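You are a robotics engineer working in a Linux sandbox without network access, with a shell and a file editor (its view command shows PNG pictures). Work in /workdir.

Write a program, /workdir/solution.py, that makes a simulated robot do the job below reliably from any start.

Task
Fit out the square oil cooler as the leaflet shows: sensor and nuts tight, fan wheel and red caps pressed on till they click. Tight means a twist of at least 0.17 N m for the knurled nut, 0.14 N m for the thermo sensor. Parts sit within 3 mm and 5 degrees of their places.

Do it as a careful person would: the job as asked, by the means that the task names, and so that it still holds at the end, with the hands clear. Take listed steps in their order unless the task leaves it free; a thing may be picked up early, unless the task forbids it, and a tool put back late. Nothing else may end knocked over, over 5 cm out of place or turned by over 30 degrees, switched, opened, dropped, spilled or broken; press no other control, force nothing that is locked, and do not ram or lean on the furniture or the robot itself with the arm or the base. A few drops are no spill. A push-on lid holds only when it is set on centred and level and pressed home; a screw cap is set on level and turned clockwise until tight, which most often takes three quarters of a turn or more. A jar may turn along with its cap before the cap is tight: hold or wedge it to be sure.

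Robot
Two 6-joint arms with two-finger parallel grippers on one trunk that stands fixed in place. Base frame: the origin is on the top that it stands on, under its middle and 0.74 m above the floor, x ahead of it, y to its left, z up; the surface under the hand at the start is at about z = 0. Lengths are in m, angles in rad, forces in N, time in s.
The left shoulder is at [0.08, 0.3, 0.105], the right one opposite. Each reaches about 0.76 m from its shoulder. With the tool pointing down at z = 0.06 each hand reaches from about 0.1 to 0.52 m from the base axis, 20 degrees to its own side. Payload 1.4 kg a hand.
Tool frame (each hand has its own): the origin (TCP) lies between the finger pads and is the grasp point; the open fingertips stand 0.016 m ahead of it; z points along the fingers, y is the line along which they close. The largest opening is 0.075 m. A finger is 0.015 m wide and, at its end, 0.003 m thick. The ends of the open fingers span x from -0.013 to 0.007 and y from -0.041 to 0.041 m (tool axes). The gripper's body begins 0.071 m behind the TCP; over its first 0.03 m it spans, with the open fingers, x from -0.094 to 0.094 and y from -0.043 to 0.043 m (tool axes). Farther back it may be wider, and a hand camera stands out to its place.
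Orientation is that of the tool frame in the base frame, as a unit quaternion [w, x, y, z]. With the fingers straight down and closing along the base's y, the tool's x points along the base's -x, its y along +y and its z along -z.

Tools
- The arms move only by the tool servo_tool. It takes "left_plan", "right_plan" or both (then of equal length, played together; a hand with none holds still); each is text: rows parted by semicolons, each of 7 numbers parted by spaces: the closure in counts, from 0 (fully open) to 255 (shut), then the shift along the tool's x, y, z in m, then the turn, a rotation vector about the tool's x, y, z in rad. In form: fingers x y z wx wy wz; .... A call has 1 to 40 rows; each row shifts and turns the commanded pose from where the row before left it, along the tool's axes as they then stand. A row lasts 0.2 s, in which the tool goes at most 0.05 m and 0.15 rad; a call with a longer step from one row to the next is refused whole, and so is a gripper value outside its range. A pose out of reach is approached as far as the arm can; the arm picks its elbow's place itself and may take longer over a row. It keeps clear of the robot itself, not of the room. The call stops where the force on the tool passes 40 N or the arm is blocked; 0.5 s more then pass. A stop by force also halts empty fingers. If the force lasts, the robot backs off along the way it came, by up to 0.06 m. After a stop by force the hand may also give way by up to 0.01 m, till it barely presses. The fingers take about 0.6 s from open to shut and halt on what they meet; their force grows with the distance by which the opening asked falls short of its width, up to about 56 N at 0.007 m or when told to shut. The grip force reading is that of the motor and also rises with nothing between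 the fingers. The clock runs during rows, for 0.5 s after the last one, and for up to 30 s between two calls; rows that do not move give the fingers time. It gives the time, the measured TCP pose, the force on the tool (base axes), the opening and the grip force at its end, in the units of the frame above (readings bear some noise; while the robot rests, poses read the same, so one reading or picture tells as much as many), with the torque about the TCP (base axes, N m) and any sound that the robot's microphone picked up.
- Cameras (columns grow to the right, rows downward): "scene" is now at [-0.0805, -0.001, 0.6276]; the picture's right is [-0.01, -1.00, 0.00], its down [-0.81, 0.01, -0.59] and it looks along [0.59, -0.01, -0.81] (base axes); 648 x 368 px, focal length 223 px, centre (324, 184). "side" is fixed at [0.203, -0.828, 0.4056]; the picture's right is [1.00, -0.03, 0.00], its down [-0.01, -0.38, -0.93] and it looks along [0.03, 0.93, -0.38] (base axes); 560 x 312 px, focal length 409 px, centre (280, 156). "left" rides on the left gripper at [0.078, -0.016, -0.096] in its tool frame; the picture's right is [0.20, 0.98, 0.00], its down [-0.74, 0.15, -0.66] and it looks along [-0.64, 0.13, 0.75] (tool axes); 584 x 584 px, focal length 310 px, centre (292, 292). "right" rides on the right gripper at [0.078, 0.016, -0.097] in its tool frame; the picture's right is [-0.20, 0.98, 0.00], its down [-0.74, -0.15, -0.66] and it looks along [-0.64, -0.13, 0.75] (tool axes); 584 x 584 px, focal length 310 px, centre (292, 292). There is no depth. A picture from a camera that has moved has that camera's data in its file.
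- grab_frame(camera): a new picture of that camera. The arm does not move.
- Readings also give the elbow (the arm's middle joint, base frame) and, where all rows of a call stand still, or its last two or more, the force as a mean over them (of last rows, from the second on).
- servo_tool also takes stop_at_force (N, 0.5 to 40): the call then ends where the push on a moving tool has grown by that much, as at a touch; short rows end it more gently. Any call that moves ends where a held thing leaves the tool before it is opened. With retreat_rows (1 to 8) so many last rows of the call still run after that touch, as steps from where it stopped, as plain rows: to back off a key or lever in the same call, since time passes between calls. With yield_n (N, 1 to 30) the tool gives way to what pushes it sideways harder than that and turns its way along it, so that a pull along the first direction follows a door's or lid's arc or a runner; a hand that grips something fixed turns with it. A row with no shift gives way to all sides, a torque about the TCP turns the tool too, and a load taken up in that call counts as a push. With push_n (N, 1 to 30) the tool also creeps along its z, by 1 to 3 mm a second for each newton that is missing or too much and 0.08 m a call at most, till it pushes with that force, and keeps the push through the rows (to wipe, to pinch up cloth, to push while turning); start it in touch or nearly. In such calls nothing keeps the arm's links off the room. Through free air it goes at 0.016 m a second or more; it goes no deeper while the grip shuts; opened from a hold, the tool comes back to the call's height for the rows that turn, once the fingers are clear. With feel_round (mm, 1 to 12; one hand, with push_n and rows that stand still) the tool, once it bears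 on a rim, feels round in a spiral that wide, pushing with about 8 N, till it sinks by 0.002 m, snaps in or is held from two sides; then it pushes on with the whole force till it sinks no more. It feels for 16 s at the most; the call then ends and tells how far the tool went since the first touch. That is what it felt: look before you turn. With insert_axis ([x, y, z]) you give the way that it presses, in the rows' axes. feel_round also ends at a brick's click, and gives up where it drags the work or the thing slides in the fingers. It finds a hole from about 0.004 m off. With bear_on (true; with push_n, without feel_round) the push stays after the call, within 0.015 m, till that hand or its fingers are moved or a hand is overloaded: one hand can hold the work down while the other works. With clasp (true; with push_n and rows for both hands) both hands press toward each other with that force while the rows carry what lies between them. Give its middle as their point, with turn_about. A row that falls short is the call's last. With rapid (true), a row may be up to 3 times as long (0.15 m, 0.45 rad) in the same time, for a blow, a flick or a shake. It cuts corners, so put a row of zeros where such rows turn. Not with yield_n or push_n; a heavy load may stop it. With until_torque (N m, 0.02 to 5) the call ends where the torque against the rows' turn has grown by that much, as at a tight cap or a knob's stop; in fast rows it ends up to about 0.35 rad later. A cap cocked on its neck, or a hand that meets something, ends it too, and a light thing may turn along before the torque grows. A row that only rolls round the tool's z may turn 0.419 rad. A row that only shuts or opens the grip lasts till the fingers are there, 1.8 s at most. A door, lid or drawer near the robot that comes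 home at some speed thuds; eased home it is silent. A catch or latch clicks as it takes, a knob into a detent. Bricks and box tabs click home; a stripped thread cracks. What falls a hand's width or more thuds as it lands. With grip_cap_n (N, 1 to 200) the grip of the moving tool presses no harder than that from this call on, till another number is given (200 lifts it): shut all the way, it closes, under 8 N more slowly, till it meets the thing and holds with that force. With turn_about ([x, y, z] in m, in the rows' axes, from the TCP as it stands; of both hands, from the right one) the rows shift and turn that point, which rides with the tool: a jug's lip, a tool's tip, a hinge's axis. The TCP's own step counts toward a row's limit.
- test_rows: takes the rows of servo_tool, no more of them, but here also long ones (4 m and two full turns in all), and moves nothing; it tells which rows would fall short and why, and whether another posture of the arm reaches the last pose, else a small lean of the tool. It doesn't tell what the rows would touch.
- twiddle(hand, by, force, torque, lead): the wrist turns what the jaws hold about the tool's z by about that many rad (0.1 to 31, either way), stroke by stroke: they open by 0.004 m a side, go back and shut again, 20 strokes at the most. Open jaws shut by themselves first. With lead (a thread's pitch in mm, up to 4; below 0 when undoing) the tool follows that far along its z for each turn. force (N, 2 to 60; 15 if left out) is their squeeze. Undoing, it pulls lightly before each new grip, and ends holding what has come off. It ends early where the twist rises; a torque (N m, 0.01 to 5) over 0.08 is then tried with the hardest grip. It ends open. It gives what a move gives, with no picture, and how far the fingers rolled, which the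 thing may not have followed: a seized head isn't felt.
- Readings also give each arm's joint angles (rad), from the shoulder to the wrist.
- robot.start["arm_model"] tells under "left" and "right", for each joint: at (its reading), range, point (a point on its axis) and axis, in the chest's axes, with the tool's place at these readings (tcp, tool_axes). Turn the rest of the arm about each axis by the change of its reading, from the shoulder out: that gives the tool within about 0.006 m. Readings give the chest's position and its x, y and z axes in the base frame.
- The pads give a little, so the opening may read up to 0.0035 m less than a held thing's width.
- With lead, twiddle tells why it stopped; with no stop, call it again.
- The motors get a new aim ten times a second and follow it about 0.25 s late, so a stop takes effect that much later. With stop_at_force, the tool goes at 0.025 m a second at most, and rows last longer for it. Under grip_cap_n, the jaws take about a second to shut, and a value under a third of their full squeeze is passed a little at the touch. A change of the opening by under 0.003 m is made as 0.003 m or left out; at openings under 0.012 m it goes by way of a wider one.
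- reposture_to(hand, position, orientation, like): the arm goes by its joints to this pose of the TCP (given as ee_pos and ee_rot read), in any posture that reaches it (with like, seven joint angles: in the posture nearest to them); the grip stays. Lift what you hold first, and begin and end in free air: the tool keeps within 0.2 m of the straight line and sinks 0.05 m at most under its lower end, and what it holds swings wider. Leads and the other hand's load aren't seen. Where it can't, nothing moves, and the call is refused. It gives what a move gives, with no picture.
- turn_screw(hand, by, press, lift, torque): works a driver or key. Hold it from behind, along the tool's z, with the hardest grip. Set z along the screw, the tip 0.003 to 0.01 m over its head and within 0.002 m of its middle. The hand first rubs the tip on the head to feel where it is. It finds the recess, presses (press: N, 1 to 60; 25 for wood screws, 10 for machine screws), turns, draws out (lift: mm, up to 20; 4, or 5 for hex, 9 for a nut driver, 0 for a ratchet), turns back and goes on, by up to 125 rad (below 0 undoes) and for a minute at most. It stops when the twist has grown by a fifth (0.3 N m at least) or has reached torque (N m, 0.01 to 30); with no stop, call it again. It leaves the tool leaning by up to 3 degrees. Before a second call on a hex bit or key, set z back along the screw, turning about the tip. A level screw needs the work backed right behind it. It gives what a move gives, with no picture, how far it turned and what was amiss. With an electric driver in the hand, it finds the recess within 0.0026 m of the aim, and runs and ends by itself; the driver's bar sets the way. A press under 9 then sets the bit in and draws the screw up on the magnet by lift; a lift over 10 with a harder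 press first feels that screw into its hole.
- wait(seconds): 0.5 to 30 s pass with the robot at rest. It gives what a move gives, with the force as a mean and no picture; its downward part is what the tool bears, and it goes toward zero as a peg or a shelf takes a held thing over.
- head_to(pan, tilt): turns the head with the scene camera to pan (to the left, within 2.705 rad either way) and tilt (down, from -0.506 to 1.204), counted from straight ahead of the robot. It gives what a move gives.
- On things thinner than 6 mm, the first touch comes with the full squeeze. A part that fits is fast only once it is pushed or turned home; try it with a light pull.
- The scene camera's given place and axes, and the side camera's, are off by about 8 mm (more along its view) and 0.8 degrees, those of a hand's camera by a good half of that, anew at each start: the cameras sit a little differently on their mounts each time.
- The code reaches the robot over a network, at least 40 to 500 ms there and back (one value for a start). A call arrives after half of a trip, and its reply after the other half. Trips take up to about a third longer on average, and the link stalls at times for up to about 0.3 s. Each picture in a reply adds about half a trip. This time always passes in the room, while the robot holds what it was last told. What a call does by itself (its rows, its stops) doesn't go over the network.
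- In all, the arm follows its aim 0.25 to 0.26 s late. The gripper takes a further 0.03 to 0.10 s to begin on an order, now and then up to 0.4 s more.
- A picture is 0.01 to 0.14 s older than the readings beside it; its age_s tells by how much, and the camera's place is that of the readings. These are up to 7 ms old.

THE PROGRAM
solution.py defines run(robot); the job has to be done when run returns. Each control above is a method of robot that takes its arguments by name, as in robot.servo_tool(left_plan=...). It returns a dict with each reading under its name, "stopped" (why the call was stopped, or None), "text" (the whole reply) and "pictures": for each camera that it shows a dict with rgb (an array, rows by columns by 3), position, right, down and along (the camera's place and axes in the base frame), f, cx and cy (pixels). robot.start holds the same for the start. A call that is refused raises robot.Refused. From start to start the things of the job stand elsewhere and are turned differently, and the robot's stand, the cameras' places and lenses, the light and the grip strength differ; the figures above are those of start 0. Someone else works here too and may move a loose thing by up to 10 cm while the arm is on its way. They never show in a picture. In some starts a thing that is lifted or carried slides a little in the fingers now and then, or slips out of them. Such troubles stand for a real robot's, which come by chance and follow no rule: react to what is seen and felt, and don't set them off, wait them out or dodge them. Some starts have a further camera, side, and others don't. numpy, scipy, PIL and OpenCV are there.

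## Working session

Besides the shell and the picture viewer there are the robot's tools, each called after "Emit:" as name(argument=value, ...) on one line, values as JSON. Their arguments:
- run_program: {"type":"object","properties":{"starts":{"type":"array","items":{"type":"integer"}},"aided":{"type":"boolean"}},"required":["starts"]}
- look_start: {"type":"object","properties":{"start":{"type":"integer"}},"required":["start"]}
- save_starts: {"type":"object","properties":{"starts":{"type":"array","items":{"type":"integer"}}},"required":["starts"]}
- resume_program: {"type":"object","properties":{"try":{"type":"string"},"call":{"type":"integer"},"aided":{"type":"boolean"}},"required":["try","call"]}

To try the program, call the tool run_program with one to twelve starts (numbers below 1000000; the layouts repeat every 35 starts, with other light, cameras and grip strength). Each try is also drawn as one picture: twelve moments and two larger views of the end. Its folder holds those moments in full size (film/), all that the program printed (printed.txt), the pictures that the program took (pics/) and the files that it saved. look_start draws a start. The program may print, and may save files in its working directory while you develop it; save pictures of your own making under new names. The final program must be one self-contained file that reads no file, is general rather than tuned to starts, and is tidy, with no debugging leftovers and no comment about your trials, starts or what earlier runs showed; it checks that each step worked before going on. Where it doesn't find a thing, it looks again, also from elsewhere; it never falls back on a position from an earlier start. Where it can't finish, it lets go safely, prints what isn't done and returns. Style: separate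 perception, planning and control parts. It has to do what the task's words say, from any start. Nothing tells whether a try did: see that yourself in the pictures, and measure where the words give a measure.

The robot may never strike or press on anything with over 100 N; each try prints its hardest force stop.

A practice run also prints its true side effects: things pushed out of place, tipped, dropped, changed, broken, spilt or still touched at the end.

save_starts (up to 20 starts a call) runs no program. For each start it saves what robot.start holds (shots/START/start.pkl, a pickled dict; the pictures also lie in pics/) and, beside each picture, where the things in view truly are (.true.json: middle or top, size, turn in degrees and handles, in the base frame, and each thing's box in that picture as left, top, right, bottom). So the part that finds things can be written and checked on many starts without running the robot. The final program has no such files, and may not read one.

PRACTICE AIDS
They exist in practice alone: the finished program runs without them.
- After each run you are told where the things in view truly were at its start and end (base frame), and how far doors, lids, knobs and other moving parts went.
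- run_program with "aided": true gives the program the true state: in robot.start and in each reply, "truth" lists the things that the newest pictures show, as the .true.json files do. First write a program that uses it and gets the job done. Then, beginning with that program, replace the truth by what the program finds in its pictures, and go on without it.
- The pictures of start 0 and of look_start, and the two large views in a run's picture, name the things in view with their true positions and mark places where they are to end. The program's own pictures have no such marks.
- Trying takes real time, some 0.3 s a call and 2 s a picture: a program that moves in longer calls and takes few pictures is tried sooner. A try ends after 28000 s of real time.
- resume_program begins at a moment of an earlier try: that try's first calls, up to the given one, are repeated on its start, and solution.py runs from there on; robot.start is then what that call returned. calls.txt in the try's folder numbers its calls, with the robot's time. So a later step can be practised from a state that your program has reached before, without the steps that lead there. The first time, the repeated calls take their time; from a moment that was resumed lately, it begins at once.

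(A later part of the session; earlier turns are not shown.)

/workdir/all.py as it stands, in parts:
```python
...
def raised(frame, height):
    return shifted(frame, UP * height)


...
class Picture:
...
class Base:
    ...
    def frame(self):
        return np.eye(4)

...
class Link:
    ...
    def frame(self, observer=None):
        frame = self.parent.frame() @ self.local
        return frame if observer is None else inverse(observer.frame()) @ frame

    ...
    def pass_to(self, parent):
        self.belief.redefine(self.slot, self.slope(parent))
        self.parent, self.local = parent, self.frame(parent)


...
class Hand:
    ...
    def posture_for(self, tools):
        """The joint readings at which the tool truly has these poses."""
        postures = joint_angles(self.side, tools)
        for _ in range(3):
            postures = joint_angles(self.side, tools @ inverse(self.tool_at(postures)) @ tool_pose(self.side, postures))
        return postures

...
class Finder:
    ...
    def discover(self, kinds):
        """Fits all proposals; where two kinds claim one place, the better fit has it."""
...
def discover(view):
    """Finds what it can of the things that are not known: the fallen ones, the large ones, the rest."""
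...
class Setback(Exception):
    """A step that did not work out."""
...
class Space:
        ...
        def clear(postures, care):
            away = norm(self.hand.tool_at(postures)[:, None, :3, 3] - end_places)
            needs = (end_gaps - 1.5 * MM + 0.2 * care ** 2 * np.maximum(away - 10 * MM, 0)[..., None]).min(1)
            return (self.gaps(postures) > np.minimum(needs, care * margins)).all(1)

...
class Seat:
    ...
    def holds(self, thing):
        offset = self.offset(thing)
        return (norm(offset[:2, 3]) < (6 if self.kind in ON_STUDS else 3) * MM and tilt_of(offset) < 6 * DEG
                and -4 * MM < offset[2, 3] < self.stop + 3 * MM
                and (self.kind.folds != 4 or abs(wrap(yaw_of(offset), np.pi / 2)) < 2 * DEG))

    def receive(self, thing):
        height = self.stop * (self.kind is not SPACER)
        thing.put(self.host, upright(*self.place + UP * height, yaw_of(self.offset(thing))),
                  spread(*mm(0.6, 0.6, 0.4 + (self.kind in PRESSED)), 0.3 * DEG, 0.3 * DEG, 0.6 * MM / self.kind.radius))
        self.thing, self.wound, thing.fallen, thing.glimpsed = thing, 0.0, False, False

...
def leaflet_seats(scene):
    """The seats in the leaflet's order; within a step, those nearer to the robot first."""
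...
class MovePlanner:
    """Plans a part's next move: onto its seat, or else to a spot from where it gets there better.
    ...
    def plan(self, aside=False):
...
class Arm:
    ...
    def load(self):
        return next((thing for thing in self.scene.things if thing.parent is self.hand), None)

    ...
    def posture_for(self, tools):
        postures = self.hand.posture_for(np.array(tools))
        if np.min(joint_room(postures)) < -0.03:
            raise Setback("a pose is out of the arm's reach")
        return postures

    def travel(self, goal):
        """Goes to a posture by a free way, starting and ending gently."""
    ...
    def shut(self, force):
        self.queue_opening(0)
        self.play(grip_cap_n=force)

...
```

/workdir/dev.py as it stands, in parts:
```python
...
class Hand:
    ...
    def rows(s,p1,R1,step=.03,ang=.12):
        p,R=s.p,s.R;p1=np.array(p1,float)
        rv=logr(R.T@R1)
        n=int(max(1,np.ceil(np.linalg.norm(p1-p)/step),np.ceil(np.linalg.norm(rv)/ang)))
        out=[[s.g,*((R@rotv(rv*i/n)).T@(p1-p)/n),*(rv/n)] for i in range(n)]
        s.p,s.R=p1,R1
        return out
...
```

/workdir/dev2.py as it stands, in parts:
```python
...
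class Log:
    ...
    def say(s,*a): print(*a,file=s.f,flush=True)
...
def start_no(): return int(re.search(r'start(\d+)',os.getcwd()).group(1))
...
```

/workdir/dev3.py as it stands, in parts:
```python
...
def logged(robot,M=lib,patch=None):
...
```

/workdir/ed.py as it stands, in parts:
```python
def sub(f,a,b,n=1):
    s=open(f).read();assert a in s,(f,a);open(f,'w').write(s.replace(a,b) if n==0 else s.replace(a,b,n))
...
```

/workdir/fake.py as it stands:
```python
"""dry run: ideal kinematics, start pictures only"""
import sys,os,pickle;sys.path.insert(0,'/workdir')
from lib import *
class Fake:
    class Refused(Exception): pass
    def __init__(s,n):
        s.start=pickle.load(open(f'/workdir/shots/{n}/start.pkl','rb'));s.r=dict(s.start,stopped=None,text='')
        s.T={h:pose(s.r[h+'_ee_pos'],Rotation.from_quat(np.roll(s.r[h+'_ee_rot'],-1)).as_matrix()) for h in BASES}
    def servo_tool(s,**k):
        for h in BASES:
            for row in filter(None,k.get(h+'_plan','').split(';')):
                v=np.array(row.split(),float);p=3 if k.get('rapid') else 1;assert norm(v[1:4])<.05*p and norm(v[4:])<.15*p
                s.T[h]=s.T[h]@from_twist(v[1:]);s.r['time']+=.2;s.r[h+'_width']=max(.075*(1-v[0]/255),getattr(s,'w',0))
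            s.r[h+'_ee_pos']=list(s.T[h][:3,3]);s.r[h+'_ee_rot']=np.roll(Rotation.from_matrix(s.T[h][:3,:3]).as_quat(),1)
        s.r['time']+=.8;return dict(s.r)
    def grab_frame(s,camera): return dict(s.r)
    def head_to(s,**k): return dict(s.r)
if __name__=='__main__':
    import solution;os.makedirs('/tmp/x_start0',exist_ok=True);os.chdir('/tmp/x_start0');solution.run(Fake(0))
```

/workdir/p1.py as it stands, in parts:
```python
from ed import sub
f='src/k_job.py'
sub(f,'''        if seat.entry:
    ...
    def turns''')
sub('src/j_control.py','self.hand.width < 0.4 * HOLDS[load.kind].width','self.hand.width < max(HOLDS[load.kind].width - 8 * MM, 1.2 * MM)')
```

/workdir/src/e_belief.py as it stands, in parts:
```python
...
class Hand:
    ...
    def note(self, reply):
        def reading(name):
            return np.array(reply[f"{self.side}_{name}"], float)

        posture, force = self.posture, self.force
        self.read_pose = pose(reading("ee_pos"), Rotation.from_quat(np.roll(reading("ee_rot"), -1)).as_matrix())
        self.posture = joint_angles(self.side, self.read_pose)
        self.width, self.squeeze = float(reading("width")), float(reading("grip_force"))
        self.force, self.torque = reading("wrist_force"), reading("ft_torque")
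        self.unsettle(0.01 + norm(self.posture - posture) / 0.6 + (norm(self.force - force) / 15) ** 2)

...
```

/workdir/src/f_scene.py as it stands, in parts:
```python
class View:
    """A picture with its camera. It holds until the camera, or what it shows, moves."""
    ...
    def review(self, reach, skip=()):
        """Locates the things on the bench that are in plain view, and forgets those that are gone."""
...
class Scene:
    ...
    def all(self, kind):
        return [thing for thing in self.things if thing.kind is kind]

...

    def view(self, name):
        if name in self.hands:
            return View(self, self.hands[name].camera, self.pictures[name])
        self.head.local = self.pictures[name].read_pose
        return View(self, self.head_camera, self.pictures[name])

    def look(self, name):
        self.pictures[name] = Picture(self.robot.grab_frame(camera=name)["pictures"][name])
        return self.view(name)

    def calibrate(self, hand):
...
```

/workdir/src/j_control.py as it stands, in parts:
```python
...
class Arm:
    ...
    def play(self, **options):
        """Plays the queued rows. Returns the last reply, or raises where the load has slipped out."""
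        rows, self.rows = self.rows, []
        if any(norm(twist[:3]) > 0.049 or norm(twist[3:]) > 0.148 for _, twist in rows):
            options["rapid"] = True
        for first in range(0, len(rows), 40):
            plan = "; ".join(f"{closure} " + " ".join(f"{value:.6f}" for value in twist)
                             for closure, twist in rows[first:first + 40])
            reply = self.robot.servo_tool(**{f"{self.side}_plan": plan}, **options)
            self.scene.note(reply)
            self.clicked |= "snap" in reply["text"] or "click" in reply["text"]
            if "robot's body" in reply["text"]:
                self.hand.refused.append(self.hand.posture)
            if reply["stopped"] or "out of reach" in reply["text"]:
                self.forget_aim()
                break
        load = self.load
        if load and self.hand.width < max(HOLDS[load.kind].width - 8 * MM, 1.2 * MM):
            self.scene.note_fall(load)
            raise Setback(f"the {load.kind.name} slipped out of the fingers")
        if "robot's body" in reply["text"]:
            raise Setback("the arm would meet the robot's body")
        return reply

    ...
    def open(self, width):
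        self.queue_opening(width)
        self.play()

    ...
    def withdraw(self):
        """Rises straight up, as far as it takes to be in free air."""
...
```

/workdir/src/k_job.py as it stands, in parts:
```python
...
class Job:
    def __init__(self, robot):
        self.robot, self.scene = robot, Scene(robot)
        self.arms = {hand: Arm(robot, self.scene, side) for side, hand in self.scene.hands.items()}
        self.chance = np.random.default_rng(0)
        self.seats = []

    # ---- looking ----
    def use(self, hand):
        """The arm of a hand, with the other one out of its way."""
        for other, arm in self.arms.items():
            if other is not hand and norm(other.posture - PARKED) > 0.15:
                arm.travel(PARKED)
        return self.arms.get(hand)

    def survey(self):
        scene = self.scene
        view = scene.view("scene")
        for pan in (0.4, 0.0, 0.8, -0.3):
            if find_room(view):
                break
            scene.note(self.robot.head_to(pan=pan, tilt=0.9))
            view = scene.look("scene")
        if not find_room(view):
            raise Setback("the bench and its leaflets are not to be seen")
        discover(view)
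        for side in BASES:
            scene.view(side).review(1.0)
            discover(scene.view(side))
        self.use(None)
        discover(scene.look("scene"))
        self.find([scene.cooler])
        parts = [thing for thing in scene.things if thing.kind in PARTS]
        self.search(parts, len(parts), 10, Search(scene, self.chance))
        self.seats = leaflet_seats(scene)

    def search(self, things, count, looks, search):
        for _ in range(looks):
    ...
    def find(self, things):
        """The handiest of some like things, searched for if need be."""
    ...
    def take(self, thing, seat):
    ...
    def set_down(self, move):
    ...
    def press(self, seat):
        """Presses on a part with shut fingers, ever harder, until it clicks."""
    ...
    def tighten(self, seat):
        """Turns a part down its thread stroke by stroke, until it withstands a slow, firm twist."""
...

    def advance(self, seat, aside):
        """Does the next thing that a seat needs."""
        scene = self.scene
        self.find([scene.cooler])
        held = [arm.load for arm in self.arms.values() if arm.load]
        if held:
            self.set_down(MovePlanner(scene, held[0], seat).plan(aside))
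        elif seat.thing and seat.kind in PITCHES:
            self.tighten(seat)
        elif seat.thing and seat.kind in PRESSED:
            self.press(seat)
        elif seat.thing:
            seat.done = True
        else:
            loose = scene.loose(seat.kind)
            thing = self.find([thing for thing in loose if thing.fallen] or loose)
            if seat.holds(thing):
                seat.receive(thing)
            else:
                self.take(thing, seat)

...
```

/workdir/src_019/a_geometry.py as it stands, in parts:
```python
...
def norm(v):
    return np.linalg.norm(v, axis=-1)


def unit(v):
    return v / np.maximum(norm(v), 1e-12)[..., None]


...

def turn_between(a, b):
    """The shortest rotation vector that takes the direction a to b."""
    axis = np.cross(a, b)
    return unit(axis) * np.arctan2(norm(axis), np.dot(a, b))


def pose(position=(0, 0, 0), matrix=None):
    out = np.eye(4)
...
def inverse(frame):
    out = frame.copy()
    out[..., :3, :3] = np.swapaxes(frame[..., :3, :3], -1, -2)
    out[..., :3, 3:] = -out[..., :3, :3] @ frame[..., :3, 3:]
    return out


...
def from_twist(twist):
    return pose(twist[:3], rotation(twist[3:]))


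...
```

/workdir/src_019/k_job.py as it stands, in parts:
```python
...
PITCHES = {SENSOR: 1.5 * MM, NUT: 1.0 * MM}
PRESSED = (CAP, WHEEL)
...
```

```bash
cd /workdir; cat ed.py; python3 - <<'E'
from ed import *
f='src/k_job.py'
s=open(f).read()
i=s.index('    def advance(self')
s=s[:i]+'''    def advance(self, seat):
        """Does the next thing that a seat needs, and says whether it is done."""
        scene = self.scene
        self.find([scene.cooler])
        held = [arm.load for arm in self.arms.values() if arm.load]
        if held:
            self.set_down(MovePlanner(scene, held[0], seat).plan(aside=self.setbacks >= 2))
        elif seat.thing and seat.kind in PITCHES:
            self.tighten(seat)
        elif seat.thing and seat.kind in PRESSED:
            self.press(seat)
        elif seat.thing:
            seat.done = True
        else:
            loose = scene.loose(seat.kind)
            thing = self.find([thing for thing in loose if thing.fallen] or loose)
            if seat.holds(thing):
                seat.receive(thing)
            else:
                self.take(thing, seat)
        return seat.done

    def clear_away(self):
        """Sets down what is still held, and takes the hands away."""
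        for arm in self.arms.values():
            if arm.load:
                seat = next(seat for seat in self.seats if not seat.done)
                self.set_down(MovePlanner(self.scene, arm.load, seat).plan(aside=True))
        self.use(None)
        return True

    def persist(self, step, *arguments):
        """Repeats a step until it says that it is done, drawing the hands back after each setback."""
        self.setbacks = min(self.setbacks, 1)
        for _ in range(40):
            try:
                for arm in self.arms.values():
                    if self.setbacks:
                        arm.withdraw()
                done, self.setbacks = step(*arguments), 0
                if done:
                    return True
            except Setback as setback:
                print(f"Setback: {setback}.")
                self.setbacks += 1
                if self.setbacks > 6:
                    break
        return False


def run(robot):
    job = Job(robot)
    if job.persist(job.survey) and all(job.persist(job.advance, seat) for seat in job.seats):
        print("The oil cooler is fitted out.")
    else:
        print("Not fitted:", ", ".join(seat.kind.name for seat in job.seats if not seat.done) or "all parts")
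    if not job.persist(job.clear_away):
        print("The hands are not clear.")
'''
open(f,'w').write(s)
sub(f,'''        self.seats = leaflet_seats(scene)
''','''        self.seats = leaflet_seats(scene)
        return True
''')
sub(f,"        self.seats = []\n","        self.seats, self.setbacks = [], 0\n")
sub(f,'''        view = scene.view("scene")
        for pan in''','''        view = scene.look("scene")
        for pan in''')
sub(f,'''            scene.view(side).review(1.0)
            discover(scene.view(side))
''','''            view = scene.look(side)
            view.review(1.0)
            discover(view)
''')
f='src/j_control.py'
sub(f,'''            reply = self.robot.servo_tool(**{f"{self.side}_plan": plan}, **options)
''','''            try:
                reply = self.robot.servo_tool(**{f"{self.side}_plan": plan}, **options)
            except self.robot.Refused as refusal:
                for _, twist in reversed(rows[first:]):
                    self.aim = self.aim @ inverse(from_twist(twist))
                self.wanted = self.hand.posture
                raise Setback(f"a move was refused ({refusal})") from refusal
''')
sub('src/e_belief.py','''        self.width, self.squeeze = float(reading("width")), float(reading("grip_force"))
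        self.force, self.torque = reading("wrist_force"), reading("ft_torque")
''','''        self.width, self.force = float(reading("width")), reading("wrist_force")
''')
sub('src/a_geometry.py','''def turn_between(a, b):
    """The shortest rotation vector that takes the direction a to b."""
    axis = np.cross(a, b)
    return unit(axis) * np.arctan2(norm(axis), np.dot(a, b))


''','')
sub('src/f_scene.py','''    def view(self, name):
        if name in self.hands:
            return View(self, self.hands[name].camera, self.pictures[name])
        self.head.local = self.pictures[name].read_pose
        return View(self, self.head_camera, self.pictures[name])

    def look(self, name):
        self.pictures[name] = Picture(self.robot.grab_frame(camera=name)["pictures"][name])
        return self.view(name)
''','''    def view(self, name):
        if name in self.hands:
            return View(self, self.hands[name].camera, self.pictures[name])
        self.head.local = self.pictures[name].read_pose
        return View(self, self.head_camera, self.pictures[name])

    def look(self, name):
        self.pictures[name] = Picture(self.robot.grab_frame(camera=name)["pictures"][name])
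        return self.view(name)
''')
E
python3 lint.py; tail -n +19 ptest.out
```

```text
def sub(f,a,b,n=1):
    s=open(f).read();assert a in s,(f,a);open(f,'w').write(s.replace(a,b) if n==0 else s.replace(a,b,n))
def span(f,a,b,new):
    s=open(f).read();i=s.index(a);j=s.index(b,i);open(f,'w').write(s[:i]+new+s[j:])
unused globals ['run']
unknown attrs ['Refused', 'default_rng', 'equations', 'grab_frame', 'groupby', 'head_to', 'product', 'query_pairs', 'servo_tool', 'start', 'wait']
unused attrs []
unused in strokes {'eye'}
unused in hides {'points', 'eye'}
unused in hides {'points', 'eye'}
unused in hides {'points', 'eye'}
unused in strokes {'eye'}
long [951, 1109, 1401, 1550, 1638, 1771] lines 2350
```

```bash
cd /workdir; cat > drops.py <<'E'
"""dev only: opens the fingers in mid-carry once for each seat, to practise the recovery"""
import numpy as np,dev2
def patch(M,log,kinds=None,tight=False,seed=0):
    rng=np.random.default_rng(dev2.start_no()+seed);did=set();J=M.Job
    if not tight:
        def tighten(self,seat): seat.done=True
        J.tighten=tighten
    sd=J.set_down
    def set_down(self,move):
        seat=next(s for s in self.seats if not s.done);arm=self.arms[move.hand]
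        if seat not in did:
            did.add(seat)
            if rng.uniform()<kinds.get(seat.kind.name.split()[1],0):
                goal=arm.posture_for(M.raised(move.seat.frame()@move.attitude,move.seat.entry+M.HOVER)@M.inverse(arm.load.local))
                play=arm.play
                def cut(**k):
                    del arm.play
                    rows=arm.rows;n=min(len(rows)-1,int(rng.integers(2,14)))
                    for _,t in reversed(rows[n+1:]): arm.aim=arm.aim@M.inverse(M.from_twist(t))
                    c=int(255*(1-(arm.hand.width+.008)/.075));arm.rows=rows[:n]+[(c,rows[n][1])]
                    log.say('DROP',seat.kind.name,'row',n,'of',len(rows));play(**k);arm.wanted=arm.hand.posture;arm.shut(20)
                arm.play=cut;arm.travel(goal)
        sd(self,move)
    J.set_down=set_down
    ps=J.persist
    def persist(self,step,*a):
        ok=ps(self,step,*a)
        if not ok and a and a[0].kind.radius<.02:
            seat=a[0];log.say('GAVE UP',seat.kind.name);print('GAVE UP',seat.kind.name)
            if not ps(self,self.clear_away): return False
            seat.done=True
            if not seat.thing:
                l=self.scene.loose(seat.kind);t=([x for x in l if x.fallen] or l)[0]
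                if t.known: t.pass_to(self.scene.bench)
                else: t.parent=self.scene.bench
            return True
        return ok
    J.persist=persist
E
cat > solution.py <<'E'
import sys; sys.path.insert(0,'/workdir')
import dev3,dev2,drops
def patch(M,log):
    s=dev2.start_no()
    if s in (15,17,18): drops.patch(M,log,dict(sensor=1,cap=1,spacer=.7,nut=1))
    if s in (20,21): drops.patch(M,log,dict(sensor=1,shroud=1,motor=1,wheel=1,guard=1,nut=.5))
def run(robot): dev3.logged(robot,patch=patch)
E
tail -n +19 ptest.out; timeout 500 python3 fake.py 2>&1 | tail -30;  tail -n +19 ptest.out
```

```text
18 110s seR5L0/14 spR0L10 spR0L10 spR10L20 nuR10L10/24 nuR0L10/18 nuR0L20/13
19 50s seR47L5/21 spR0L10 spR5L10 whL30L5 nuR25L10/24
20 24s seR5L5/13 spR10L10 spR10L10 nuR0L10/23
18 110s seR5L0/14 spR0L10 spR0L10 spR10L20 nuR10L10/24 nuR0L10/18 nuR0L20/13
19 50s seR47L5/21 spR0L10 spR5L10 whL30L5 nuR25L10/24
20 24s seR5L5/13 spR10L10 spR10L10 nuR0L10/23
21 51s spR45L15 nuR0L10/23 nuR0L10/23 nuR35L15/14
22 41s spR5L10 spR10L15 nuR35L10/23 nuR25L15/15
23 59s spR0L10 spR0L10 spR40L10 nuR5L10/24 nuR15L15/17
24 25s nuR5L15/23
25 85s spR0L10 spR45L15 nuR10L10/23 nuR49L15/17
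26 33s caL30L5 spL25L15 wh FAIL(there is no way  [0.62 0.82])
27 63s spR5L10 nuR45L10/23 nuR20L10/23
28 32s whL40L5 nuR0L10/23 nu FAIL(there is no way  [0.7  0.04])
29 64s seR53L10/13 whL25L5 nuR47L10/19 nuR25L10/19
30 76s spR30L10 whL49L5
31 215s spR0L20 spR0L10 spR5L10 nuR10L15/12 nuR10L10/23
32 71s spR5L10 spR20L15 nuR0L10/21 nuR0L10/23 nuR0L15/15
33 42s seR15L0/20 nuR5L10/20
34 93s spR0L10 spR20L10 whL25L5 nuR0L10/23 nuR10L10/24 nuR35L10/23
```

```bash
cd /workdir; grep -E 'PRINT|PLAN|FALLF' /tmp/x_start0/out.txt | cut -c1-120 | head -20; ps aux | grep python | grep -v grep | cut -c1-200; timeout 400 python3 ttest.py '[0,3,8,13]' NUT,SPACER,SENSOR
```

```text
PRINT Setback: the thermo sensor is not to be found.
    FALLFIND thermo sensor none None cpu 0.1
    FALLFIND thermo sensor none None cpu 19.1
    FALLFIND thermo sensor none None cpu 10.7
    FALLFIND thermo sensor none None cpu 11.8
    FALLFIND thermo sensor none None cpu 7.0
    FALLFIND thermo sensor none None cpu 15.1
    FALLFIND thermo sensor none None cpu 20.9
    FALLFIND thermo sensor none None cpu 21.1
    FALLFIND thermo sensor none None cpu 36.7
    FALLFIND thermo sensor none None cpu 17.4
    FALLFIND thermo sensor none None cpu 32.0
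    FALLFIND thermo sensor none None cpu 13.8
    FALLFIND thermo sensor none None cpu 0.1
PRINT Setback: the thermo sensor is not to be found.
    FALLFIND thermo sensor none None cpu 0.1
    FALLFIND thermo sensor none None cpu 16.4
    FALLFIND thermo sensor none None cpu 18.1
    FALLFIND thermo sensor none None cpu 15.7
    FALLFIND thermo sensor none None cpu 9.7
0 NUT T90 clr24 r0.38: L85(s5)>T90(s5) R50(s40)>T0(s50) L10(s10)>T0(s10) seat 18s
3 NUT T90 clr43 r0.46: R40(s50)>T0(s40) L10(s10)>T0(s10) seat 16s
8 NUT T90 clr16 r0.21: FAIL there is no way to move  1s
13 NUT T90 clr16 r0.33: FAIL there is no way to move  1s
0 NUT T180 clr24 r0.39: FAIL there is no way to move  1s
3 NUT T180 clr26 r0.32: R130(s50)>T90(s40) R50(s40)>T0(s50) L10(s10)>T0(s10) seat 9s
8 NUT T180 clr16 r0.21: R130(s50)>T90(s40) R50(s40)>T0(s50) L15(s15)>T0(s15) seat 7s
13 NUT T180 clr76 r0.34: R130(s50)>T90(s40) R50(s40)>T0(s50) L15(s15)>T0(s15) seat 11s
0 NUT T45 clr23 r0.37: L15(s31)>T0(s15) seat 3s
3 NUT T45 clr23 r0.39: FAIL there is no way to move  1s
8 NUT T45 clr50 r0.25: L25(s20)>T0(s25) L15(s15)>T0(s15) seat 5s
13 NUT T45 clr76 r0.36: R20(s25)>T0(s20) L15(s15)>T0(s15) seat 6s
0 SPACER T90 clr22 r0.42: L90(s10)>T90(s0) R55(s35)>T10(s45) L10(s10)>T0(s10) seat 13s
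3 SPACER T90 clr18 r0.29: L60(s30)>T10(s50) L10(s10)>T0(s10) seat 14s
8 SPACER T90 clr18 r0.49: R40(s50)>T10(s30) L10(s10)>T0(s10) seat 13s
13 SPACER T90 clr21 r0.36: L85(s5)>T90(s5) L55(s35)>T10(s45) L15(s15)>T0(s15) seat 14s
0 SENSOR T90 clr51 r0.33: R60(s30)>T10(s50) R5(s5)>T0(s5) seat 10s
3 SENSOR T90 clr18 r0.44: R40(s51)>T0(s40) L10(s10)>T0(s10) seat 12s
8 SENSOR T90 clr21 r0.28: FAIL there is no way to move  0s
13 SENSOR T90 clr18 r0.34: FAIL there is no way to move  0s
0 SENSOR T58 clr19 r0.37: L25(s33)>T0(s25) L0(s0)>T0(s0) seat 4s
3 SENSOR T58 clr21 r0.31: FAIL there is no way to move  1s
8 SENSOR T58 clr21 r0.28: FAIL there is no way to move  0s
13 SENSOR T58 clr24 r0.33: L50(s8)>T0(s50) L0(s0)>T0(s0) seat 2s
```

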